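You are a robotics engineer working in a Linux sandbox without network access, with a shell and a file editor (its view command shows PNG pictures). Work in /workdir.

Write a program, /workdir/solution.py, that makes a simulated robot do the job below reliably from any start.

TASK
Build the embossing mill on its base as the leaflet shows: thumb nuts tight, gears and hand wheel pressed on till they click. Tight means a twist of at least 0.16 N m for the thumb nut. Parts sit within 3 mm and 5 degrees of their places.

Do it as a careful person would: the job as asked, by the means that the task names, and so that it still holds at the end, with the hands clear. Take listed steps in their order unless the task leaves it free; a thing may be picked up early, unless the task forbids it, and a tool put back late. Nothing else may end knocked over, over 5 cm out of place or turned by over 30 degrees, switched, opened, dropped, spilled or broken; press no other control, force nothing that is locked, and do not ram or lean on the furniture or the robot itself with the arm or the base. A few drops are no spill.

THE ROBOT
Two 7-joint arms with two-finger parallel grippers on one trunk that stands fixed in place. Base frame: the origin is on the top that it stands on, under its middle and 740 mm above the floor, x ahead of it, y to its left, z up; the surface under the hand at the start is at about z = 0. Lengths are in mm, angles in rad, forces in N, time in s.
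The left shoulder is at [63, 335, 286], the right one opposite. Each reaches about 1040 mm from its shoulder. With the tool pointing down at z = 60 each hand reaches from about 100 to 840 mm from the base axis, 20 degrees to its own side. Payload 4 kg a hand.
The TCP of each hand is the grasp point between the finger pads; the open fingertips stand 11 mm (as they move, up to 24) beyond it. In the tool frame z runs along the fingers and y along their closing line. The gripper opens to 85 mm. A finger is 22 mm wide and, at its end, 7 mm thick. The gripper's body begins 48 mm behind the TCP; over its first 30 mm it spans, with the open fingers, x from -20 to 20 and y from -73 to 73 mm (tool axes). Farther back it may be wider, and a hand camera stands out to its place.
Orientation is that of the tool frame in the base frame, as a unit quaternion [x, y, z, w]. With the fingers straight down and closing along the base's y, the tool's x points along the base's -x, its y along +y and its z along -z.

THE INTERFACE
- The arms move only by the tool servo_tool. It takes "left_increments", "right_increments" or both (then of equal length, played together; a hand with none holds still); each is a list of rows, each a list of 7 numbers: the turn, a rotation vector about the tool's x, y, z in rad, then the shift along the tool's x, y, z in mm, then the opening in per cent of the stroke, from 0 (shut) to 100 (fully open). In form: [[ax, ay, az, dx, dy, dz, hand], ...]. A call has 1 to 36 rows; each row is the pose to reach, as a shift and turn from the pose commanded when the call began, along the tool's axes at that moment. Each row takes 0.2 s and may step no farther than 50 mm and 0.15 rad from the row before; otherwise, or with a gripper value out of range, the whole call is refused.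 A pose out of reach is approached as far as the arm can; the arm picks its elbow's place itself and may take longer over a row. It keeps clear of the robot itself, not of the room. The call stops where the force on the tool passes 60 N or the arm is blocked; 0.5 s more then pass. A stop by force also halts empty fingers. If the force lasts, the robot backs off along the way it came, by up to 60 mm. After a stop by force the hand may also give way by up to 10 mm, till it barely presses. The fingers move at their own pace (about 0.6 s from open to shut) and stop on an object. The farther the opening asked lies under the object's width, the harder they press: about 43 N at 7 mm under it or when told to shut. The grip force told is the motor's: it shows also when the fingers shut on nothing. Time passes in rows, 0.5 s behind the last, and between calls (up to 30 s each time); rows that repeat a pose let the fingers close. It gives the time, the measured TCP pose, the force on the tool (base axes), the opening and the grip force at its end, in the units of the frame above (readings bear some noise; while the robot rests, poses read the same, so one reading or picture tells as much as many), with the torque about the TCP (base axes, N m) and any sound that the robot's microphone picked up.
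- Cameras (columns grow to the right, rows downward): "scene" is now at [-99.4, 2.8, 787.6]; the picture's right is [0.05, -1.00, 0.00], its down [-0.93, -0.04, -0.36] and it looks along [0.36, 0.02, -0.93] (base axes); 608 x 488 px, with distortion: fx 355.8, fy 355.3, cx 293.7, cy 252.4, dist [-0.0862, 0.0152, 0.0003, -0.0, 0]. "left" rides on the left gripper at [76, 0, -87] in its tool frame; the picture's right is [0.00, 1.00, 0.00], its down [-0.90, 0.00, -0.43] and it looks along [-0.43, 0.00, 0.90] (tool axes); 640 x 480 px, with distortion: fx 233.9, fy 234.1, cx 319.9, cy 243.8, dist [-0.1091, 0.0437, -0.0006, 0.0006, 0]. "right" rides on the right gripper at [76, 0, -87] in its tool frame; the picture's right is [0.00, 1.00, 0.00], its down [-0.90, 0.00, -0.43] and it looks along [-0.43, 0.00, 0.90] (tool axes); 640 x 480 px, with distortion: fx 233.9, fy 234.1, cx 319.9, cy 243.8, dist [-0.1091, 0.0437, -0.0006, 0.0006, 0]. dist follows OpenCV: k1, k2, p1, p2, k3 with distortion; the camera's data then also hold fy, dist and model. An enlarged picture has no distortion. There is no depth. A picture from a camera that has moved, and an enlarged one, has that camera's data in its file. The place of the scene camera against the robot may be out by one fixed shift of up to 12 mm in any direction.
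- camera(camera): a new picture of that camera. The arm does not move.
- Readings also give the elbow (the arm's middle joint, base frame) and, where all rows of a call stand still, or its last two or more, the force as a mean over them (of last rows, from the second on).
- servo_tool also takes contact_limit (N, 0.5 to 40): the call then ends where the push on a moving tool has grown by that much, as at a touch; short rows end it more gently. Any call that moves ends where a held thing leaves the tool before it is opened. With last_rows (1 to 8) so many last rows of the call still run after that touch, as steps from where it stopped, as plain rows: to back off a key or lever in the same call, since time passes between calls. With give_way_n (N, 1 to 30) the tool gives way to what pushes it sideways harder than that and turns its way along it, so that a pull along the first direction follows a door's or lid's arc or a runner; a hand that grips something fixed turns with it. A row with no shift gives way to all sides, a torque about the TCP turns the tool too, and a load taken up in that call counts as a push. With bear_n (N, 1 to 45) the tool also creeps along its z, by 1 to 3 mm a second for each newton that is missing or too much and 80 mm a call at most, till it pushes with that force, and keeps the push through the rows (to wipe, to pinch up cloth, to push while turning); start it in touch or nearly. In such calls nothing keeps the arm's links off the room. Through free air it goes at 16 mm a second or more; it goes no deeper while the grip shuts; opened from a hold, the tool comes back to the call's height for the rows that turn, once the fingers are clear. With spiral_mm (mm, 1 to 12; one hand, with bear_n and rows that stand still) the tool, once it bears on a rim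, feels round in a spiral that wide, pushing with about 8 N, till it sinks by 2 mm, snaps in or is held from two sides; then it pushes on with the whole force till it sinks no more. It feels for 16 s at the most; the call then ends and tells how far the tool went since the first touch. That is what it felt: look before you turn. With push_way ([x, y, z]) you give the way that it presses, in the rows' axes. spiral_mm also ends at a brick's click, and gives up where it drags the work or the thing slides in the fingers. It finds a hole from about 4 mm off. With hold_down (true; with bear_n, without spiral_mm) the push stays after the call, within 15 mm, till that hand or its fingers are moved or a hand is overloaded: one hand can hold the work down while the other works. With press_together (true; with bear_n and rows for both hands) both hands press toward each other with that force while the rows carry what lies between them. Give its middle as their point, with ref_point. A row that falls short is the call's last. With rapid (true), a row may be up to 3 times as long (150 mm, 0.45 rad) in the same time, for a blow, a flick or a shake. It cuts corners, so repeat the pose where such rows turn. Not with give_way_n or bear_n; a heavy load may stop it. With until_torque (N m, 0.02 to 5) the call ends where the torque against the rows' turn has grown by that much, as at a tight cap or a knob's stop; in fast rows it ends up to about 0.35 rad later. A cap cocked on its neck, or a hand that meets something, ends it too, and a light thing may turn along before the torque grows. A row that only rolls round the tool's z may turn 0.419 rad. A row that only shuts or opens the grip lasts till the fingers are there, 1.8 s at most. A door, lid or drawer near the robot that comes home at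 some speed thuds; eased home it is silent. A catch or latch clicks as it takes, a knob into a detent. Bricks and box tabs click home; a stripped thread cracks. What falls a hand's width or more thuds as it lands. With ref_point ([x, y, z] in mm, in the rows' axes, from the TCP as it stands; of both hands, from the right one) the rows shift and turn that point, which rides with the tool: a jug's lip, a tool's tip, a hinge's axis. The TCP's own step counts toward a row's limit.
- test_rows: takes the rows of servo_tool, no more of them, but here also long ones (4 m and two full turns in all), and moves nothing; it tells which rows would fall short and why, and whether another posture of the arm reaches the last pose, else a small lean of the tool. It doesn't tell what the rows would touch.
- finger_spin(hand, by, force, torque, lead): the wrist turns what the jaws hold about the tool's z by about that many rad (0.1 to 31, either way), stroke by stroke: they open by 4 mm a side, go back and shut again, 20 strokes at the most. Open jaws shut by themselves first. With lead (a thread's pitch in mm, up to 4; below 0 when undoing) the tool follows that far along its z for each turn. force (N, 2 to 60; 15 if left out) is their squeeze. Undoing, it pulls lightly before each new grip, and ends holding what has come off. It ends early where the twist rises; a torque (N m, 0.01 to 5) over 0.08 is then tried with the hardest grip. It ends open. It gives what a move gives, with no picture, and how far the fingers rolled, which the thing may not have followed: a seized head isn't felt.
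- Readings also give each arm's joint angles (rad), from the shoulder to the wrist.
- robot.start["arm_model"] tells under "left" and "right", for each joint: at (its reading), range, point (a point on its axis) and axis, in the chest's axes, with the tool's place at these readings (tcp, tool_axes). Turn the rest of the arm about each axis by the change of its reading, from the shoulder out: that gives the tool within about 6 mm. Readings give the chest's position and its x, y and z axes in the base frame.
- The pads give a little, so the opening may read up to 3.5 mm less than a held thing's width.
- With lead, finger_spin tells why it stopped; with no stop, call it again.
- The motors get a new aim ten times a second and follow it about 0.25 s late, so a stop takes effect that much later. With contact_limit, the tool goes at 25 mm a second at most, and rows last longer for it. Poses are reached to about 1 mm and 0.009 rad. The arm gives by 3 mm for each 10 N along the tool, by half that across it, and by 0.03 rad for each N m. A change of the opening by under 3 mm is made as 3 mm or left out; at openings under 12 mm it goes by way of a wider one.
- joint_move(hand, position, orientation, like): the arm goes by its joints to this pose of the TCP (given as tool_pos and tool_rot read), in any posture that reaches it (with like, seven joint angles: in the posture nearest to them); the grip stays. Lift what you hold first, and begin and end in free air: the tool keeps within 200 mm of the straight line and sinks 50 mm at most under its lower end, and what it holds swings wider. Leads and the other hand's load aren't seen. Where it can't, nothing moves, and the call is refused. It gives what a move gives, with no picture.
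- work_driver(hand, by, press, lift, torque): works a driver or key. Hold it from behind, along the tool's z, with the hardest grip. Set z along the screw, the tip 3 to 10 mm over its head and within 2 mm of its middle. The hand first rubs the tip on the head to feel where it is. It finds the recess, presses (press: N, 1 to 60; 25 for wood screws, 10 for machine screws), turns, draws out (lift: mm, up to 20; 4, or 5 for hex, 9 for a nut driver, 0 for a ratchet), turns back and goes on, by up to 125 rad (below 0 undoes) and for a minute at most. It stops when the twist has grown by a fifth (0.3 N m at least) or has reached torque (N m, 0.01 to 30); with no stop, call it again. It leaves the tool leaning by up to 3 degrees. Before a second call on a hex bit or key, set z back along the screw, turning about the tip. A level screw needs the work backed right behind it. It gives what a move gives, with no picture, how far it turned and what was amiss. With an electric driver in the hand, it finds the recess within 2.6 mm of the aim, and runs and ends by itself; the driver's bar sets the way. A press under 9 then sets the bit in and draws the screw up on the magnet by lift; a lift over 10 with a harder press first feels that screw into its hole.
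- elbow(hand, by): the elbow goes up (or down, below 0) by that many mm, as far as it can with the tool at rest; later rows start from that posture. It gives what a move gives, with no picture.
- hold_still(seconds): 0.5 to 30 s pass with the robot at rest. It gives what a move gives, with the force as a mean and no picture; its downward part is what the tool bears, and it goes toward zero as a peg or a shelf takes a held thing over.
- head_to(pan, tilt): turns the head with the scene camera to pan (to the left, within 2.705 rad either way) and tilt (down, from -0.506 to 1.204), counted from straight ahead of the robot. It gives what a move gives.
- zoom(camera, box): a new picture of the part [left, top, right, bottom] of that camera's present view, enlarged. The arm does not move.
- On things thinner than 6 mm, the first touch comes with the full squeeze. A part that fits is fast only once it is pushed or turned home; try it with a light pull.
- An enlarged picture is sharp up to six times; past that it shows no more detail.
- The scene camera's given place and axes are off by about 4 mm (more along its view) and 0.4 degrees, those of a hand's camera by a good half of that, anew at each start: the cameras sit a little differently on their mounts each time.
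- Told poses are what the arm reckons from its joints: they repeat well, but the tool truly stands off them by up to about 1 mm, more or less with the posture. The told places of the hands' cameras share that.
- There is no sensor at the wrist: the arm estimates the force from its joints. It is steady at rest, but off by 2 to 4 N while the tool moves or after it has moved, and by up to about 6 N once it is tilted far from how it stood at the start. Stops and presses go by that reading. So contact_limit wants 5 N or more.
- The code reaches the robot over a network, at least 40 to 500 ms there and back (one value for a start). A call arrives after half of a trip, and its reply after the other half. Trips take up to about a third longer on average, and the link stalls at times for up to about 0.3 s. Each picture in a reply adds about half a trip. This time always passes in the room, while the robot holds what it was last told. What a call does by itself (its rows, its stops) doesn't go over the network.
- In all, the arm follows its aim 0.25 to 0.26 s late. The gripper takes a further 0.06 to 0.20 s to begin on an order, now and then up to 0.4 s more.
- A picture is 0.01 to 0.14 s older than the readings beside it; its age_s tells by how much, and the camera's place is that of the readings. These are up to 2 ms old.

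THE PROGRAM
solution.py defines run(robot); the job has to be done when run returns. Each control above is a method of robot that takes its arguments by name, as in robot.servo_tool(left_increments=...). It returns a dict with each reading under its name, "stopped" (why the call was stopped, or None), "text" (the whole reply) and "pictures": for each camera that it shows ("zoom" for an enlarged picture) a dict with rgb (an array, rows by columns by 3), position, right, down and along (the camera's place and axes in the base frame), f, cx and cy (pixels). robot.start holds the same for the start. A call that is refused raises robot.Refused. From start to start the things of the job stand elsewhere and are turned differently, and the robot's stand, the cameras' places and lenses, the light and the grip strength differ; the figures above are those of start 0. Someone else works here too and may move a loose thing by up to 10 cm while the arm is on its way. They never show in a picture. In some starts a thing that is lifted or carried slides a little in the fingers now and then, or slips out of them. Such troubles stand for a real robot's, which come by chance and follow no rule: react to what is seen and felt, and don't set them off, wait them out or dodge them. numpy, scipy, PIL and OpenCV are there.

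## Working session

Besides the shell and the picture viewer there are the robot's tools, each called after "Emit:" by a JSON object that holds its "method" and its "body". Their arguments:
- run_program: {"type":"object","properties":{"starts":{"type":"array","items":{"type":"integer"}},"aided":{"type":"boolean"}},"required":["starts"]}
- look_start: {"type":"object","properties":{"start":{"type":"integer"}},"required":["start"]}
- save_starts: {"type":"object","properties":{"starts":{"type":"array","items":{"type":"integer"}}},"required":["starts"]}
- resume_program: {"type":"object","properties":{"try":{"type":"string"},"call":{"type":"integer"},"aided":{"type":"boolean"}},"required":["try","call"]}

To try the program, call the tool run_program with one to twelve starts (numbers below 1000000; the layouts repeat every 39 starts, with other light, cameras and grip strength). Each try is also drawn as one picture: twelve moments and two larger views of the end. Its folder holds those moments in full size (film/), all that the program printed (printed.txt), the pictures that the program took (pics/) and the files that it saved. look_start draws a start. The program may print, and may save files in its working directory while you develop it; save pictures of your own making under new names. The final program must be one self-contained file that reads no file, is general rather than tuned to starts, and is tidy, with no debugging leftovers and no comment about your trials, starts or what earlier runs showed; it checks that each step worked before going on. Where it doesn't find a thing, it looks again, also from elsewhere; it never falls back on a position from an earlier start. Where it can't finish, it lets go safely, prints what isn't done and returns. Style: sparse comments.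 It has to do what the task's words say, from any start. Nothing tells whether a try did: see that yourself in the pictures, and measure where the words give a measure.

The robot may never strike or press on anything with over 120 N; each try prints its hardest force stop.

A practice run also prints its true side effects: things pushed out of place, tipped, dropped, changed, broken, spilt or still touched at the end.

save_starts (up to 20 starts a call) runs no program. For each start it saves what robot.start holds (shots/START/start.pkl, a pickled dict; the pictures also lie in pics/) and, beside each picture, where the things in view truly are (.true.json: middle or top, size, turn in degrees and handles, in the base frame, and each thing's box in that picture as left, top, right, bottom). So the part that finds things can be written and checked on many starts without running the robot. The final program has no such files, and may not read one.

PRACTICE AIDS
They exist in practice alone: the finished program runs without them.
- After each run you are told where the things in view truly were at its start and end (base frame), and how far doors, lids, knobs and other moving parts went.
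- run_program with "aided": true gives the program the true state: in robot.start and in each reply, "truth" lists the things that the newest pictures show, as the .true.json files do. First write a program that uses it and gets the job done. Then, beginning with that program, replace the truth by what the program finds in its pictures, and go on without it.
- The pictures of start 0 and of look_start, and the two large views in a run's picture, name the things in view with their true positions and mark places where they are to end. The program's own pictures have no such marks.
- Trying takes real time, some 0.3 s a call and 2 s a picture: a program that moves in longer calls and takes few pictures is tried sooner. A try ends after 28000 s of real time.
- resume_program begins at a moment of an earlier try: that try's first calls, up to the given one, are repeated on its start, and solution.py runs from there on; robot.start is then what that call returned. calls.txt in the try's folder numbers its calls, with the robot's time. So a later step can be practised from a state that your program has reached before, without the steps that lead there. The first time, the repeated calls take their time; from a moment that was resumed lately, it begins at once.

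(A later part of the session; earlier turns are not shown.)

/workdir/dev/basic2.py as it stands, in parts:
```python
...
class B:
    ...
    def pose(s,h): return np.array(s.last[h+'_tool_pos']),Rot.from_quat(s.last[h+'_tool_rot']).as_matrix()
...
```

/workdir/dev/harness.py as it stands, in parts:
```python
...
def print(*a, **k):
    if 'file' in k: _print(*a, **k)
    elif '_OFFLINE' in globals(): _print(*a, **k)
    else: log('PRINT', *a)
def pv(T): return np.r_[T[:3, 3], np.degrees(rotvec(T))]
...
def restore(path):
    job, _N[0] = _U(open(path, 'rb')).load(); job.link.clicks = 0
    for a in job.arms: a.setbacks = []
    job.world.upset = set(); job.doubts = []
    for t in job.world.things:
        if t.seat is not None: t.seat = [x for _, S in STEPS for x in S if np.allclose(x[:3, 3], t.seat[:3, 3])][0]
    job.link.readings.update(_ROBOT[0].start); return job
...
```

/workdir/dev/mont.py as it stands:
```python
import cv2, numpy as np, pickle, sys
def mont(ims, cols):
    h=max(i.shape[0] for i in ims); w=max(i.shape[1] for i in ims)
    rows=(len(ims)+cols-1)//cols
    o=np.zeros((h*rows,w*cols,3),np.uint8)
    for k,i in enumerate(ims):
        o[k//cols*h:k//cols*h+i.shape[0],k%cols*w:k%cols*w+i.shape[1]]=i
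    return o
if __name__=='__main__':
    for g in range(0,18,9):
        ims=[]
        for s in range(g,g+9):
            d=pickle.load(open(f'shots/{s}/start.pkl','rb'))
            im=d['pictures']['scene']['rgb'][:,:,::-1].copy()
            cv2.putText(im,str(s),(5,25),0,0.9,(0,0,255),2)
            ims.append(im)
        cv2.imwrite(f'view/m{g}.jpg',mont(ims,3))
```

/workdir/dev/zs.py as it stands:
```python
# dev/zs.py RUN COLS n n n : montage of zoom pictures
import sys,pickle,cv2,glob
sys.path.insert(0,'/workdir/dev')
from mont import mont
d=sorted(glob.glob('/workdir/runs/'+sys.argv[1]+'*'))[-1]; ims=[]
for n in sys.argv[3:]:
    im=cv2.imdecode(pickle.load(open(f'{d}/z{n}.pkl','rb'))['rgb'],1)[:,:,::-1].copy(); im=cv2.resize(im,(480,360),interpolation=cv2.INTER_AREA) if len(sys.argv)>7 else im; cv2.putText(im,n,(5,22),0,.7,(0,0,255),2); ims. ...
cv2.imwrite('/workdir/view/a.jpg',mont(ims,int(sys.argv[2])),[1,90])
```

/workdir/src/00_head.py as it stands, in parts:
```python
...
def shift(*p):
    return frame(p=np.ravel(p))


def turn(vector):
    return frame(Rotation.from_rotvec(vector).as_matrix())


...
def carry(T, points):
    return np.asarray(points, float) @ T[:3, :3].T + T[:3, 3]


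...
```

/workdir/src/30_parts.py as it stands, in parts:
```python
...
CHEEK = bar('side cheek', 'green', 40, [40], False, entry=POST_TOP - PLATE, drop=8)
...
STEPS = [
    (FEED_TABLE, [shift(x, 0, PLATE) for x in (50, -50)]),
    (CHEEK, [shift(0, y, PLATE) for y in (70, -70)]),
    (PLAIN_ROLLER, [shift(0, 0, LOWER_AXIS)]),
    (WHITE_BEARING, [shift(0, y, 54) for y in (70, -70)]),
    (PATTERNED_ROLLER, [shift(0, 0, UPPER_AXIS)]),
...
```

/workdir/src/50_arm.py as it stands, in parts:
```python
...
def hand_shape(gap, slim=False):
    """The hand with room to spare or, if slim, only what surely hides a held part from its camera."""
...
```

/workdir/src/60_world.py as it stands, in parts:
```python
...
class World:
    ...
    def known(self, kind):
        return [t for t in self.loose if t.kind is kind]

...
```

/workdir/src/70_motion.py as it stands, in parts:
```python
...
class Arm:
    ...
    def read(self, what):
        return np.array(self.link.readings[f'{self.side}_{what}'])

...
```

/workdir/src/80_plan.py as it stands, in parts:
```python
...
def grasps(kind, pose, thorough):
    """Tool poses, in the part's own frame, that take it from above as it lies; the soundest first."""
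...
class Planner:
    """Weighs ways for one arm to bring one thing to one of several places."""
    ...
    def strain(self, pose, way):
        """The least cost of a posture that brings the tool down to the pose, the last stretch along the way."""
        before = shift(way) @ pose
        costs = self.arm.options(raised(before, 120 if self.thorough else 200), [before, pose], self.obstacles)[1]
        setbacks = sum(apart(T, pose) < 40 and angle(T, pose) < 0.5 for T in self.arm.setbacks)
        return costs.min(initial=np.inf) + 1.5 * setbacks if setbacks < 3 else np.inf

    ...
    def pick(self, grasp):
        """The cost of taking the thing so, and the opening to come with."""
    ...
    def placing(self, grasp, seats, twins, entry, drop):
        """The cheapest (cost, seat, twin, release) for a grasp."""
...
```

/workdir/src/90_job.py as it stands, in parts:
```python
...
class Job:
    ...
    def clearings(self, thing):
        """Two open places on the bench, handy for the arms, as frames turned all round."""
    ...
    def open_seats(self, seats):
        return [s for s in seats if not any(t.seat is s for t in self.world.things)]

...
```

```bash
cd /workdir && dev/l 027_start17 2000 200 | awk '/===== 17/,0' | grep -v "sv right\|sv left" | head -14; echo; dev/l 027_start1 2000 200 > /dev/null; grep -v '] zoom' runs/027_start1/log.txt | sed -e 's/np.float64//g; s/array//g; s/  */ /g' | awk '/===== 17/,0' | grep -v "servo_tool\|text:" | cut -c1-200 | head -48
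```

```text
[315 1226s r2154] ===== 17 thumb nut
[315 1226s r2168] choose ('thumb nut', 'left', 4.91, 'grasp', ([ 9.71, 2.6 , 30.32, 164.92, 21.71, -55.18]), 'tilt', 37, 'open', 41.6, 'rel', 0.0, 'RELOCATE') (14.5s)
[315 1226s r2169] PRINT the left hand has no room; trying another way
[315 1226s r2183] choose ('thumb nut', 'left', 4.92, 'grasp', ([ 10.57, 2.83, 27.76, 16.61, -126.13, 8.28]), 'tilt', 53, 'open', 41.6, 'rel', 0.0, 'RELOCATE') (14.1s)
[315 1226s r2183] PRINT the left hand has no room; trying another way
[315 1226s r2202] choose ('thumb nut', 'right', 5.19, 'grasp', ([ 8.8 , 0. , 29.28, -166.3 , 0. , 68.88]), 'tilt', 45, 'open', 41.6, 'rel', 0.0, 'RELOCATE') (19.0s)
[316 1249s r2216] PRINT the right hand has no room; trying another way
[316 1249s r2230] choose ('thumb nut', 'right', 5.21, 'grasp', ([ 7.62, -4.4 , 29.28, -151.23, 40.52, 62.64]), 'tilt', 45, 'open', 41.6, 'rel', 0.0, 'RELOCATE') (13.2s)
[316 1249s r2230] PRINT the right hand has no room; trying another way
[316 1249s r2249] choose ('thumb nut', 'right', 5.98, 'grasp', ([ 11.29, 6.52, 29.28, 151.23, 40.52, -62.64]), 'tilt', 45, 'open', 41.6, 'rel', 0.0, 'RELOCATE') (19.5s)
[316 1249s r2249] PRINT the right hand has no room; trying another way
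[316 1249s r2274] choose ('thumb nut', 'right', 6.03, 'grasp', ([ 8.8 , 0. , 29.28, -0. , -135. , -0. ]), 'tilt', 45, 'open', 41.6, 'rel', 0.0, 'RELOCATE') (25.2s)
[316 1249s r2274] PRINT the right hand has no room; trying another way
[316 1249s r2302] choose ('thumb nut', 'right', 6.2, 'grasp', ([ 7.77, -4.49, 29.46, -35.16, -131.21, -14.56]), 'tilt', 45, 'open', 41.6, 'rel', 0.0, 'RELOCATE') (27.6s)

[326 1191s r1957] ===== 17 thumb nut
[326 1191s r2082] choose ('thumb nut', 'right', 3.81, 'grasp', ([ -0. , 0. , -10.9, 0. , -0. , 90. ]), 'tilt', 0, 'open', 41.6, 'rel', 0.0, 'RELOCATE') (125.2s)
[328 1223s r2108] update 4 [('thumb nut', 514.8, 51.7, 8.7, 0, 1.54)]
[328 1223s r2259] choose ('thumb nut', 'right', 2.61, 'grasp', ([ -0. , -0. , -10.82, 0.01, 0. , 180. ]), 'tilt', 0, 'open', 41.6, 'rel', 0.0, 'RELOCATE') (151.0s)
[332 1257s r2284] sight_load 0.65 moved [ 0.1 -1.07 1.03] [-0.03 1. 0.27] at [ 0.17 -1.07 20.85]
[334 1261s r2292] sight_load 0.65 moved [0.11 0.1 0.08] [ 0.05 -0.31 -0. ] at [ 0.28 -0.97 20.93]
[338 1268s r2441] choose ('thumb nut', 'right', 3.8, 'grasp', ([ -0.09, 0.02, -11.31, 0.32, -0.04, 165. ]), 'tilt', 0, 'open', 41.6, 'rel', 0.0, 'RELOCATE') (142.2s)
[340 1299s r2480] update 4 [('thumb nut', 450.5, -50.6, 8.2, 0, 1.51)]
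[340 1299s r2611] choose ('thumb nut', 'right', 2.58, 'grasp', ([ -0.09, 0.02, -11.42, 0.34, -0.04, 165. ]), 'tilt', 0, 'open', 41.6, 'rel', 0.0, 'RELOCATE') (131.1s)
[344 1333s r2651] sight_load 0.62 moved [-0.86 -0.94 -0.52] [-0.06 0.68 -0.26] at [-0.8 -0.92 19.9 ]
[345 1335s r2656] PRINT the thumb nut left the fingers; trying again
[349 1342s r2667] update 4 [('thumb nut', 450.6, -49.8, 8.9, 0, 1.45)]
[350 1342s r2671] update 4 [('thumb nut', 452.1, -50.7, 8.9, 0, 1.52)]
[350 1342s r2671] choose ('thumb nut', 'right', 3.32, 'grasp', ([ -0. , 0. , 28.62, 178.46, -23.49, 0. ]), 'tilt', 0, 'open', 41.6, 'rel', 0.0, ([ 30., 70., 128.])) (0.3s)
[352 1346s r2677] update 4 [('thumb nut', 450.8, -49.9, 8.8, 0, 1.52)]
[352 1346s r2805] choose ('thumb nut', 'right', 2.59, 'grasp', ([ 0.01, 0. , -10.75, 0. , -0.01, 0. ]), 'tilt', 0, 'open', 41.6, 'rel', 0.0, 'RELOCATE') (128.2s)
[356 1380s r2835] sight_load 0.65 moved [-0. -0.64 -0.28] [-0.25 1.52 0.17] at [-0.08 -0.64 19.46]
[358 1384s r2843] sight_load 0.65 moved [ 0.31 -0.16 -0.05] [ 0.02 -0.74 -0.02] at [ 0.24 -0.8 19.42]
[362 1391s r2979] choose ('thumb nut', 'right', 3.85, 'grasp', ([ 0.01, 0. , -11.16, 0. , -0.03, -0. ]), 'tilt', 0, 'open', 41.6, 'rel', 0.0, 'RELOCATE') (130.0s)
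[364 1422s r2999] update 4 [('thumb nut', 450.2, -199.8, 8.8, 0, 1.53)]
[364 1422s r3095] choose ('thumb nut', 'right', 2.59, 'grasp', ([ -0. , -0.01, -10.73, -0.02, -0.01, -120. ]), 'tilt', 0, 'open', 41.6, 'rel', 0.0, 'RELOCATE') (96.3s)
[368 1456s r3118] sight_load 0.65 moved [-0.98 -0.62 0.72] [-0.07 0.91 0.06] at [-0.95 -0.69 20.45]
[370 1460s r3125] sight_load 0.67 moved [-0.36 -0.18 0.18] [-0.01 0.29 0. ] at [-1.31 -0.87 20.63]
[374 1466s r3231] choose ('thumb nut', 'right', 3.84, 'grasp', ([ -0.03, -0.06, -11.14, -0.17, -0.1 , -120. ]), 'tilt', 0, 'open', 41.6, 'rel', 0.0, 'RELOCATE') (100.3s)
[376 1497s r3253] update 4 [('thumb nut', 451.6, -200.6, 8.2, 0, 1.53)]
[376 1497s r3339] choose ('thumb nut', 'right', 2.57, 'grasp', ([ -0.04, -0.06, -11.32, -0.18, -0.11, -120. ]), 'tilt', 0, 'open', 41.6, 'rel', 0.0, 'RELOCATE') (85.9s)
[380 1531s r3363] sight_load 0.43 moved [-3.46 0.43 5.99] [-0.19 8.03 0.3 ] at [-3.44 0.37 26.31]
[382 1537s r3376] sight_load 0.62 moved [ 3.43 -0.87 -5.04] [-0.08 -7.75 -0.01] at [-0. -0.5 21.26]
[386 1545s r3447] choose ('thumb nut', 'right', 3.79, 'grasp', ([ -0.01, -0.02, -11.5 , -0.07, -0.04, -120. ]), 'tilt', 0, 'open', 41.6, 'rel', 0.0, 'RELOCATE') (61.7s)
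[388 1577s r3466] update 4 [('thumb nut', 450.9, -199.6, 8.9, 0, 1.53)]
[388 1577s r3551] choose ('thumb nut', 'right', 2.58, 'grasp', ([ 0.01, -0. , -10.68, -0. , -0.01, -0. ]), 'tilt', 0, 'open', 41.6, 'rel', 0.0, 'RELOCATE') (84.9s)
[392 1610s r3574] sight_load 0.65 moved [-1.36 -0.48 0.48] [-0.02 0.81 0.18] at [-1.43 -0.48 20.16]
[394 1614s r3580] sight_load 0.65 moved [ 0.18 -0.52 -0.27] [-0. -0.3 0.02] at [-1.26 -1. 19.89]
[398 1621s r3698] choose ('thumb nut', 'right', 3.8, 'grasp', ([ 0.03, -0. , -10.81, -0. , -0.08, 0. ]), 'tilt', 0, 'open', 41.6, 'rel', 0.0, 'RELOCATE') (109.2s)
[400 1652s r3716] update 4 [('thumb nut', 450.7, -199.9, 8.6, 0, 1.56)]
[400 1652s r3840] choose ('thumb nut', 'right', 2.63, 'grasp', ([ 0.04, -0. , -11.04, -0. , -0.09, 0. ]), 'tilt', 0, 'open', 41.6, 'rel', 0.0, 'RELOCATE') (124.7s)
[404 1687s r3865] sight_load 0.45 moved [-5.03 0.18 6.98] [0.25 7.67 0.13] at [-5.1 0.18 27.02]
[406 1692s r3875] sight_load 0.61 moved [ 4.16 -0.87 -5.95] [-0.06 -7.27 0.02] at [-0.94 -0.69 21.08]
[410 1700s r3990] choose ('thumb nut', 'right', 3.78, 'grasp', ([ -0.02, 0. , -11.36, 0. , 0.04, -0. ]), 'tilt', 0, 'open', 41.6, 'rel', 0.0, 'RELOCATE') (107.1s)
[412 1732s r4008] update 4 [('thumb nut', 450.8, -199.7, 8.1, 0, 1.53)]
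[412 1732s r4088] choose ('thumb nut', 'right', 2.59, 'grasp', ([ -0.01, 0. , -11.5 , 0. , 0.03, -0. ]), 'tilt', 0, 'open', 41.6, 'rel', 0.0, 'RELOCATE') (80.4s)
[416 1766s r4111] sight_load 0.48 moved [-3.18 -0.28 4.48] [ 0.14 1.5 -0.27] at [-3.25 -0.28 24.98]
[418 1771s r4119] sight_load 0.62 moved [ 2.3 -0.84 -3.87] [-0.08 -1.2 -0.05] at [-0.95 -1.11 21.11]
[422 1778s r4229] choose ('thumb nut', 'right', 3.81, 'grasp', ([ -0.03, -0. , -10.9 , 0. , 0.08, -0. ]), 'tilt', 0, 'open', 41.6, 'rel', 0.0, 'RELOCATE') (102.7s)
[424 1810s r4249] update 4 [('thumb nut', 450.5, -200.0, 8.5, 0, 1.53)]
[424 1810s r4348] choose ('thumb nut', 'right', 2.64, 'grasp', ([ -0.03, 0. , -11.1 , 0. , 0.07, -0. ]), 'tilt', 0, 'open', 41.6, 'rel', 0.0, 'RELOCATE') (99.2s)
[428 1844s r4369] sight_load 0.64 moved [-0.77 -0.82 0.06] [-0.03 0.71 0.09] at [-0.84 -0.82 20.17]
[430 1847s r4375] sight_load 0.65 moved [0.22 0.11 0.2 ] [ 0.03 -0.31 -0. ] at [-0.62 -0.71 20.36]
```

```bash
cd /workdir && grep -v '] zoom' runs/027_start11/log.txt | sed -e 's/np.float64//g; s/array//g; s/  */ /g' | awk '/===== 4/,0' | grep -v "servo_tool\|text:" | cut -c1-220 | sed -e 's/^\[\([0-9]*\) [0-9]*s r[0-9]*\]/\1/' | head -70
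```

```text
73 ===== 4 side cheek
73 choose ('side cheek', 'left', 3.45, 'grasp', ([ -0.01, 0. , 53.58, -180. , 0. , -0.01]), 'tilt', 0, 'open', (36.0), 'rel', 0.0, ([ 0., 70., 14.])) (0.6s)
75 update 18 [('side cheek', 327.7, 269.2, 20.2, 33, 1.82)]
75 choose ('side cheek', 'left', 2.2, 'grasp', ([ 0. , 0. , 53.58, -180. , 0. , 0.01]), 'tilt', 0, 'open', (36.0), 'rel', 0.0, ([ 0., 70., 14.])) (0.8s)
79 sight_load 0.85 moved [-0.29 0.46 0.43] [-0.47 -0.83 -0.14] at [-0.29 0.46 34.01]
80 PRINT the side cheek left the fingers; trying again
84 update 17 []
85 update 18 [('pressure pad', 369.1, 401.0, 3.5, 106, 1.8), ('side cheek', 283.4, 413.6, 9.5, 36, 1.69), ('white bearing', 157.1, 213.9, 19.8, 46, 1.53), ('plain roller', 418.9, 84.0, 20.8, -6, 1.15), ('patt
85 choose ('side cheek', 'left', 4.08, 'grasp', ([ 3.01, 17.07, 20. , 89. , -15.68, -15.68]), 'tilt', 20, 'open', (56.0), 'rel', 0.0, 'RELOCATE') (2.4s)
87 update 18 [('pressure pad', 369.4, 400.4, 3.8, 106, 1.87), ('side cheek', 283.9, 412.8, 10.0, 36, 1.82), ('pressure pad', 275.7, 489.9, 3.6, 89, 1.79)]
87 choose ('side cheek', 'left', 2.77, 'grasp', ([ 2.81, 16.59, 20. , 89.01, -15.6 , -15.6 ]), 'tilt', 20, 'open', (56.0), 'rel', 0.0, 'RELOCATE') (2.9s)
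91 sight_load 0.85 moved [ 0.08 0.19 -0.47] [-0.05 -0.34 -0.03] at [ 3.08 0.19 16.08]
93 sight_load 0.86 moved [0.89 0.35 0.6 ] [-0.02 0.18 0.06] at [ 3.96 0.54 16.68]
97 choose ('side cheek', 'right', 3.83, 'grasp', ([ 46.58, 0. , 19.97, 0. , -89.97, 0. ]), 'tilt', 0, 'open', (36.0), 'rel', 0.0, 'RELOCATE') (5.3s)
100 update 18 [('side cheek', 548.8, -349.2, 40.3, 69, 1.77)]
100 choose ('side cheek', 'right', 2.03, 'grasp', ([ 46.59, 0. , 20.07, -0. , -90.08, 0. ]), 'tilt', 0, 'open', (36.0), 'rel', 0.0, 'RELOCATE') (8.5s)
104 sight_load 0.77 moved [-0.05 0.52 -0.65] [ 0.55 0.05 -0. ] at [-0.05 0.52 45.94]
104 PRINT the right hand has no room; trying again
108 update 18 [('side cheek', 548.7, -349.8, 41.9, -70, 1.72)]
109 update 18 [('side cheek', 549.1, -349.9, 41.8, -69, 1.65), ('top bridge', 442.0, -170.8, 15.3, 30, 1.51)]
109 choose ('side cheek', 'right', 3.25, 'grasp', ([ -46.58, 0. , 20.03, -127.32, 0. , -127.24]), 'tilt', 0, 'open', (36.0), 'rel', 0.0, 'RELOCATE') (7.7s)
111 update 18 [('side cheek', 549.0, -349.5, 41.7, -69, 1.77)]
111 choose ('side cheek', 'right', 2.03, 'grasp', ([-46.58, -0. , 20.02, 127.31, -0. , 127.25]), 'tilt', 0, 'open', (36.0), 'rel', 0.0, 'RELOCATE') (9.0s)
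115 sight_load 0.83 moved [-0.6 0.02 1.69] [ 0.54 0.11 -0.08] at [-0.6 0.02 48.27]
117 sight_load 0.87 moved [-0.41 0.34 0.06] [-0.09 0.05 0.09] at [-1.02 0.36 48.33]
121 choose ('side cheek', 'right', 3.23, 'grasp', ([ -46.58, 0. , 19.95, -127.22, 0. , -127.34]), 'tilt', 0, 'open', (36.0), 'rel', 0.0, 'RELOCATE') (6.9s)
123 update 18 [('side cheek', 550.2, -350.2, 41.2, -69, 1.76)]
123 choose ('side cheek', 'right', 2.03, 'grasp', ([-46.58, 0. , 20.03, 127.31, -0. , 127.24]), 'tilt', 0, 'open', (36.0), 'rel', 0.0, 'RELOCATE') (8.0s)
127 sight_load 0.83 moved [-0.32 0.1 -0.82] [ 0.87 0.39 -0.02] at [-0.32 0.1 45.76]
129 sight_load 0.87 moved [0.13 0.08 0.5 ] [-0.19 -0.03 0.06] at [-0.18 0.18 46.27]
133 choose ('side cheek', 'right', 3.23, 'grasp', ([ -46.59, 0. , 20.05, -127.35, 0. , -127.2 ]), 'tilt', 0, 'open', (36.0), 'rel', 0.0, 'RELOCATE') (6.3s)
135 update 18 [('side cheek', 549.7, -350.3, 40.8, -69, 1.78)]
135 choose ('side cheek', 'right', 2.04, 'grasp', ([ -46.6 , 0. , 20.1 , -127.42, 0. , -127.14]), 'tilt', 0, 'open', (36.0), 'rel', 0.0, 'RELOCATE') (2.9s)
139 sight_load 0.69 moved [ 0.17 -0.13 -1.6 ] [0.41 0.22 0.43] at [ 0.17 -0.13 45. ]
141 sight_load 0.87 moved [-0.46 0.17 0.41] [ 0.29 -0.08 0.07] at [-0.29 0.04 45.41]
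145 choose ('side cheek', 'right', 3.23, 'grasp', ([ -46.58, -0. , 20.02, -127.3 , 0. , -127.25]), 'tilt', 0, 'open', (36.0), 'rel', 0.0, 'RELOCATE') (3.1s)
147 update 18 [('side cheek', 550.1, -350.0, 41.1, -69, 1.77)]
147 choose ('side cheek', 'right', 2.03, 'grasp', ([-46.59, -0. , 20.06, 127.35, -0. , 127.2 ]), 'tilt', 0, 'open', (36.0), 'rel', 0.0, 'RELOCATE') (4.8s)
151 sight_load 0.8 moved [ 0.11 0.63 -0.04] [-0.01 0.21 0.08] at [ 0.11 0.63 46.55]
153 sight_load 0.87 moved [-0.37 0.04 0. ] [-0.13 -0.14 -0.11] at [-0.26 0.67 46.55]
157 choose ('side cheek', 'right', 3.25, 'grasp', ([ -46.63, -0. , 20.25, -127.62, 0. , -126.94]), 'tilt', 0, 'open', (36.0), 'rel', 0.0, 'RELOCATE') (6.3s)
159 update 18 [('side cheek', 549.6, -350.5, 41.8, -69, 1.74)]
159 choose ('side cheek', 'right', 2.03, 'grasp', ([ -46.59, 0. , 20.05, -127.35, 0. , -127.21]), 'tilt', 0, 'open', (36.0), 'rel', 0.0, 'RELOCATE') (7.3s)
163 sight_load 0.79 moved [-1.19 0.5 1.4 ] [0.2 0.57 0.25] at [-1.19 0.5 47.99]
165 sight_load 0.87 moved [-0.02 0.02 -0.03] [-0.07 -0.4 0.02] at [-1.22 0.52 47.96]
169 choose ('side cheek', 'right', 3.24, 'grasp', ([ -46.6 , -0. , 19.86, -127.08, 0. , -127.47]), 'tilt', 0, 'open', (36.0), 'rel', 0.0, 'RELOCATE') (6.4s)
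171 update 18 [('side cheek', 550.3, -350.4, 40.9, -69, 1.77)]
171 choose ('side cheek', 'right', 2.03, 'grasp', ([ -46.58, -0. , 19.98, -127.25, 0. , -127.31]), 'tilt', 0, 'open', (36.0), 'rel', 0.0, 'RELOCATE') (8.9s)
175 sight_load 0.82 moved [-0.55 0.53 -0.05] [ 0.29 0.28 -0.17] at [-0.55 0.53 46.53]
176 PRINT the side cheek left the fingers; trying again
180 update 18 [('side cheek', 547.6, -283.4, 9.5, 77, 1.72)]
181 update 18 [('side cheek', 548.1, -283.9, 9.7, 77, 1.74), ('top bridge', 441.9, -170.3, 14.9, 31, 1.49)]
181 choose ('side cheek', 'right', 4.01, 'grasp', ([ 6.05, 17.11, 20. , -28.71, -111.01, 111.01]), 'tilt', 29, 'open', (56.0), 'rel', 0.0, 'RELOCATE') (1.2s)
183 update 18 [('side cheek', 547.7, -283.7, 10.0, 77, 1.83)]
183 choose ('side cheek', 'right', 2.75, 'grasp', ([ 6.05, 17.11, 20. , -28.71, -111.02, 111.02]), 'tilt', 29, 'open', (56.0), 'rel', 0.0, 'RELOCATE') (1.9s)
187 sight_load 0.86 moved [ 0.76 0.75 -0.12] [-0.3 0.59 -0.19] at [-2.24 0.75 17.78]
189 sight_load 0.95 moved [ 1.6 -1.28 0.47] [-0.03 -0.79 -0.06] at [-0.64 -0.53 18.25]
193 choose ('side cheek', 'right', 7.45, 'grasp', ([ 50.86, -0. , 44.19, 0. , -99.99, 0. ]), 'tilt', 10, 'open', (36.0), 'rel', 0.0, 'RELOCATE') (5.9s)
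196 update 18 [('side cheek', 400.3, -374.8, 41.6, -1, 1.71), ('thumb nut', 311.6, -310.1, 8.6, 0, 1.67)]
196 choose ('side cheek', 'right', 7.01, 'grasp', ([ -7.61, 0. , 53.28, 161.09, 0. , 80.31]), 'tilt', 37, 'open', (36.0), 'rel', 7.0, ([ 0., 70., 14.])) (1.4s)
198 update 18 [('side cheek', 399.7, -374.9, 41.5, 0, 1.69), ('thumb nut', 311.6, -309.8, 8.8, 0, 1.6)]
198 choose ('side cheek', 'right', 7.05, 'grasp', ([ -7.58, 0. , 53.3 , 161.14, -0. , 80.21]), 'tilt', 37, 'open', (36.0), 'rel', 7.0, ([ 0., 70., 14.])) (3.1s)
202 sight_load 0.75 moved [-0.39 -1.02 -0.36] [0.18 1.05 0.04] at [-22.39 -1.02 25.77]
202 PRINT the right hand has no room; trying again
206 update 18 [('side cheek', 398.8, -374.6, 41.7, -127, 1.79), ('thumb nut', 311.1, -310.3, 8.6, 0, 1.7)]
207 update 18 [('side cheek', 398.9, -374.3, 41.8, -127, 1.73), ('thumb nut', 311.5, -310.1, 8.5, 0, 1.66), ('top bridge', 441.8, -170.2, 15.0, 31, 1.61)]
207 choose ('side cheek', 'right', 7.56, 'grasp', ([-50.86, 0. , 44.23, 137.92, -0. , 115.67]), 'tilt', 10, 'open', (36.0), 'rel', 0.0, 'RELOCATE') (9.1s)
209 update 18 [('thumb nut', 311.7, -310.2, 8.1, 0, 1.69), ('side cheek', 399.3, -374.5, 41.7, 0, 1.66)]
209 choose ('side cheek', 'right', 7.01, 'grasp', ([ -7.61, 0. , 53.28, -161.1 , 0. , -80.3 ]), 'tilt', 37, 'open', (36.0), 'rel', 7.0, ([ 0., 70., 14.])) (3.0s)
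211 update 18 [('side cheek', 398.9, -374.8, 41.5, 1, 1.7), ('thumb nut', 310.4, -309.7, 8.0, 0, 1.6)]
```

```bash
cd /workdir && grep -v '] zoom' runs/027_start30/log.txt | sed -e 's/np.float64//g; s/array//g; s/  */ /g' | tail -22 | grep -v "text:" | cut -c1-220 | head -12; ls runs/027_start30/*.ck | tr '\n' ' '; ls runs/027_start30/z*.pkl | sed 's/.*z//; s/.pkl//' | sort -n | tail -4; cat dev/feas.py | head -60; cat dev/dry_patch.py
```

```text
[172 457s r1076] advance (True, ((10.2645484144535), 14.5, 45, 15), 'part', ([ 0.16, -0.22, 6.98, -1.27, 3.83, -0.22])) (0.0s)
[173 458s r1082] servo_tool left 1 {'contact_limit': 40} [299.9, -119.1, 133.1] gap 27.4 F [0.0, -0.2, 2.2] err [ 0. 0. 0. -0. -0. -0.] 
[174 460s r1083] servo_tool left 3 {} [300.1, -119.6, 194.3] gap 27.4 F [0.9, 0.7, 0.6] err [ 0.1 -0.4 0.2 -0. -0. -0. ] 
[175 460s r1085] offset ('black bearing', 0.88, ([ 0.56, 0.36, -1.29, 0.11, -0.64, 0.1 ])) (1.8s)
[175 460s r1085] RESULT True
[175 460s r1085] CKPT p9 call 175
[175 460s r1085] ===== 10 black bearing
[175 460s r1121] choose None (35.4s)
[176 492s r1155] servo_tool left 6 {} [170.7, -179.4, 230.2] gap 85.1 F [-0.4, 0.4, 1.5] err [-0.2 0.1 -0.5 0.5 0. 0.1] 
[177 492s r1157] update 10 [('black bearing', 173.8, -180.6, 8.3, 77, 1.65)]
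[177 492s r1205] choose None (48.6s)
[177 492s r1205] Traceback (most recent call last):
runs/027_start30/p1.ck runs/027_start30/p2.ck runs/027_start30/p3.ck runs/027_start30/p4.ck runs/027_start30/p5.ck runs/027_start30/p6.ck runs/027_start30/p7.ck runs/027_start30/p8.ck runs/027_start30/p9.ck runs/027_start30/prepared.ck 168
169
175
177
exec(open('/workdir/dev/load.py').read())
KINDS={k.name:k for k,_ in STEPS}
def fake(s):
    st=pickle.load(open(f'/workdir/shots/{s}/start.pkl','rb')); _ROBOT[0].start=st; job=Job(_ROBOT[0]); w=job.world
    d=pickle.load(open(f'/workdir/dev/worlds/{s}.pkl','rb')); w.mill=d['mill']; w.set_room(np.array([[-350,-600],[450,600.]])); w.furniture=[(LEAFLET,d['leaf'])]
    w.things=[Thing(KINDS[n],T) for n,T in d['things']]
    for k,seats in STEPS:
        while sum(t.kind is k for t in w.things)<len(seats): w.things.append(Thing(k,shift(440,-420-60*len(w.things)%3+w.mill[1,3]*.5+70*(20-len(w.things)),0)@k.rests[0])); w.things[-1].made=1
    for a in job.arms: a.parked=True
    return job
if __name__=='__main__':
  for s in map(int,sys.argv[1:]):
    job=fake(s); w=job.world; out=[]; T0=time.time(); last=None
    for kind,seats in STEPS:
        for seat in seats:
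            t0=time.time(); best=None
            for arm in sorted(job.arms,key=lambda a:a is not last):
                for th in [t for t in w.loose if t.kind is kind]:
                    extra=0.5*(arm is not last)
                    p=Planner(arm,th).plan([w.mill@seat],kind.twins,kind.entry,kind.drop,(best.cost if best else np.inf)-extra,centred=kind is NUT)
                    if p: best=p._replace(cost=p.cost+extra)
            if best is None:
                th=[t for t in w.loose if t.kind is kind][0]; out.append(f'**{kind.name}{"(made)"*hasattr(th,"made")} {th.middle[:2].round()} {time.time()-t0:.0f}s**'); th.pose=w.mill@seat
            else:
                th=best.thing; last=best.arm; T=th.pose@best.grasp.pose; tilt=np.degrees(np.arccos(-T[2,2]))
                out.append(f'{kind.name.split()[0][:4]}:{best.arm.side[0]}{best.cost:.1f}'+(f't{tilt:.0f}' if tilt>1 else '')+(f'r{best.release:.0f}' if best.release else '')+(f'({time.time()-t0:.0f}s)' if time.time()-t0>5 else ''))
                th.pose=best.seat@best.twin
            th.seat=seat
    print(s,f'{time.time()-T0:.0f}s',' '.join(out),flush=True)
```

```bash
cd /workdir && python3 dev/zs.py 027_start30 2 1 $(ls runs/027_start30/z*.pkl | sed 's/.*z//; s/.pkl//' | sort -n | tail -1)
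```

```text
(no output)
```

View /workdir/view/a.jpg

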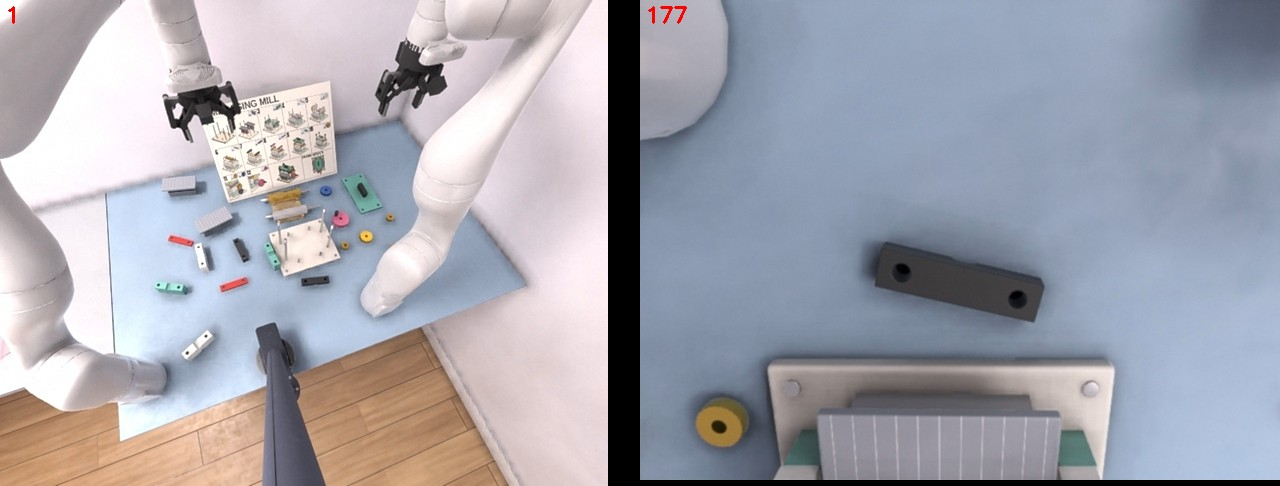

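```bash
cd /workdir && cat > /tmp/a.py <<'E'
exec(open('/workdir/dev/load.py').read())
job=restore('/workdir/runs/027_start11/p3.ck'); w=job.world
print('mill',pv(w.mill)); seats=job.open_seats(STEPS[1][1])
t=w.known(CHEEK)[0]; t.pose=shift(549,-349,0)@turn(Z*1.2)@CHEEK.rests[1]
print(carry(inv(w.mill),t.middle), [pv(c)[:2] for c in job.clearings(t)[::8]])
for arm in job.arms:
    P=Planner(arm,t,True); G=grasps(CHEEK,t.pose,True); print(arm.side,len(G))
    twins=[CHEEK.rests[0]@T for T in CHEEK.twins]; cl=job.clearings(t); ups=np.array([(s@T)[2,:3] for s in cl for T in twins])
    n=0
    for g in G:
        if ((ups @ g.pose[:3, 2] < -0.5) & (np.abs(ups @ g.pose[:3, 1]) < 0.75)).any():
            n+=1
            if n%12==1: print('  ',round(g.cost,2),pv(g.pose),P.strain(t.pose@g.pose,(0,0,85)),P.pick(g),P.placing(g,cl,twins,20,0)[0], hand:=carry(twins[0]@g.pose,hand_shape(27).corners)[:,2].min().round(1))
E
python3 /tmp/a.py
```

```text
mill [296.6  109.31   0.04  -0.03   0.09   0.06]
[ 251.84 -458.61   42.12] [array([ 550., -350.]), array([ 400., -375.])]
left 1756
   1.12 [-51.63  -0.    31.36   0.   127.     0.  ] inf (np.float64(inf), None) 0.0750199262275044 3.5
   1.79 [-44.63  -0.    43.41   0.   135.    -0.  ] inf (np.float64(inf), None) 0.08547779728127913 18.7
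   2.13 [-39.38  -0.    47.33  -0.   143.     0.  ] inf (np.float64(inf), None) 0.1499597357379482 21.6
   2.35 [-33.5  -0.   49.5  -0.  143.    0. ] inf (np.float64(inf), None) 0.14852157701453494 23.8
   2.37 [-38.26  -0.    49.78   0.   135.    -0.  ] inf (np.float64(inf), None) 0.08547779728127913 25.1
   2.5 [-58.65  -0.    26.63   0.   127.     0.  ] inf (np.float64(inf), None) inf -1.3
   2.57 [ -9.16  -0.    50.38   0.   135.    -0.  ] inf (np.float64(inf), None) 0.13140806305965375 25.7
   2.68 [-39.82  -0.    50.01   0.   127.     0.  ] inf (np.float64(inf), None) 0.080312516281366 22.1
   2.83 [-25.79  -0.    50.7    0.   127.     0.  ] inf (np.float64(inf), None) 0.08450462588471536 22.8
   3.19 [-52.42  -0.    48.23   0.   127.     0.  ] inf (np.float64(inf), None) 0.080312516281366 20.3
   3.28 [-21.49  -0.    53.51  -0.   143.     0.  ] inf (np.float64(inf), None) 0.14852157701453494 27.8
   3.37 [-25.52  -0.    53.87  -0.   143.     0.  ] inf (np.float64(inf), None) 0.14852157701453494 28.1
   3.48 [-29.43  -0.    53.68   0.   135.    -0.  ] inf (np.float64(inf), None) 0.09555705423379018 29.0
   3.54 [-39.14  -0.    53.25   0.   127.     0.  ] inf (np.float64(inf), None) 0.080312516281366 25.3
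   3.63 [-29.78  -0.    53.71   0.   127.     0.  ] inf (np.float64(inf), None) 0.08450462588471536 25.8
   4.04 [-44.63  -0.    56.14   0.   135.    -0.  ] inf (np.float64(inf), None) 0.08547779728127913 31.4
   4.09 [ -8.89  -0.    56.72  -0.   143.     0.  ] inf (np.float64(inf), None) 0.1170385487012496 31.0
right 1756
   1.12 [-51.63  -0.    31.36   0.   127.     0.  ] 0.16342277355548993 (np.float64(0.16342277355548993), np.float64(36.0)) 0.255766695466001 3.5
   1.79 [-44.63  -0.    43.41   0.   135.    -0.  ] 0.4558695891895399 (np.float64(0.4558695891895399), np.float64(36.0)) 0.09167915229275639 18.7
   2.13 [-39.38  -0.    47.33  -0.   143.     0.  ] inf (np.float64(inf), None) 0.0850844443504208 21.6
   2.35 [-33.5  -0.   49.5  -0.  143.    0. ] inf (np.float64(inf), None) 0.08486760711413166 23.8
   2.37 [-38.26  -0.    49.78   0.   135.    -0.  ] 0.6363713931752486 (np.float64(0.4558695891895399), np.float64(36.0)) 0.09167915229275639 25.1
   2.5 [-58.65  -0.    26.63   0.   127.     0.  ] 0.15579856848325702 (np.float64(0.16342277355548993), np.float64(36.0)) inf -1.3
   2.57 [ -9.16  -0.    50.38   0.   135.    -0.  ] 1.0227683299398902 (np.float64(1.0227683299398902), np.float64(36.0)) 0.08552608123311353 25.7
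   2.68 [-39.82  -0.    50.01   0.   127.     0.  ] 0.1778900228887815 (np.float64(0.1778900228887815), np.float64(36.0)) 0.0887999272929685 22.1
   2.83 [-25.79  -0.    50.7    0.   127.     0.  ] 0.18955285832547186 (np.float64(0.1778900228887815), np.float64(36.0)) 0.08783841081200905 22.8
   3.19 [-52.42  -0.    48.23   0.   127.     0.  ] 0.16687485890050444 (np.float64(0.16687485890050444), np.float64(36.0)) 0.0887999272929685 20.3
   3.28 [-21.49  -0.    53.51  -0.   143.     0.  ] inf (np.float64(inf), None) 0.08486760711413166 27.8
   3.37 [-25.52  -0.    53.87  -0.   143.     0.  ] inf (np.float64(inf), None) 0.08486760711413166 28.1
   3.48 [-29.43  -0.    53.68   0.   135.    -0.  ] 0.8069486650527593 (np.float64(0.4558695891895399), np.float64(36.0)) 0.08642400604231745 29.0
   3.54 [-39.14  -0.    53.25   0.   127.     0.  ] 0.17908849354013184 (np.float64(0.1778900228887815), np.float64(36.0)) 0.0887999272929685 25.3
   3.63 [-29.78  -0.    53.71   0.   127.     0.  ] 0.18681884817069314 (np.float64(0.1778900228887815), np.float64(36.0)) 0.08783841081200905 25.8
   4.04 [-44.63  -0.    56.14   0.   135.    -0.  ] 0.6155711714220914 (np.float64(0.4558695891895399), np.float64(36.0)) 0.09167915229275639 31.4
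   4.09 [ -8.89  -0.    56.72  -0.   143.     0.  ] inf (np.float64(inf), None) 0.08408021315735331 31.0
```

```bash
cd /workdir && python3 dev/sl.py 027_start2:264,266 027_start10:308,310,311 027_start17:292 027_start5:291 027_start9:297 027_start1:380 2>&1 | cut -c1-150
```

```text
[264 0s r0] sight_load 0.91 moved [ 0.42 -0.91  0.25] [-0.08  0.51  0.  ] at [ 0.42 -0.84 20.7 ]
[266 0s r0] sight_load 0.92 moved [ 0.34 -0.9   0.64] [-0.09  0.31  0.  ] at [ 0.34 -0.82 21.09]
[308 0s r0] sight_load 0.89 moved [ 0.36  0.61 -0.48] [0.07 0.6  0.  ] at [ 0.37  0.54 20.05]
[310 0s r0] sight_load 0.85 moved [0.04 0.86 0.07] [0.1  0.18 0.  ] at [ 0.04  0.79 20.6 ]
[311 0s r0] sight_load 0.86 moved [-0.03  0.84  0.16] [0.1  0.27 0.  ] at [-0.03  0.76 20.69]
[292 0s r0] sight_load 0.9 moved [ 0.37  0.96 -0.04] [ 0.03  0.04 -0.  ] at [ 0.37  1.03 19.7 ]
[291 0s r0] sight_load 0.84 moved [ 0.41 -0.67  0.13] [-0.04  1.54  0.01] at [-3.62 -0.6  22.16]
[297 0s r1] sight_load 0.68 moved [-2.42 -0.83  1.25] [ 0.06 -1.07  0.  ] at [-1.96 -0.82 23.41]
```

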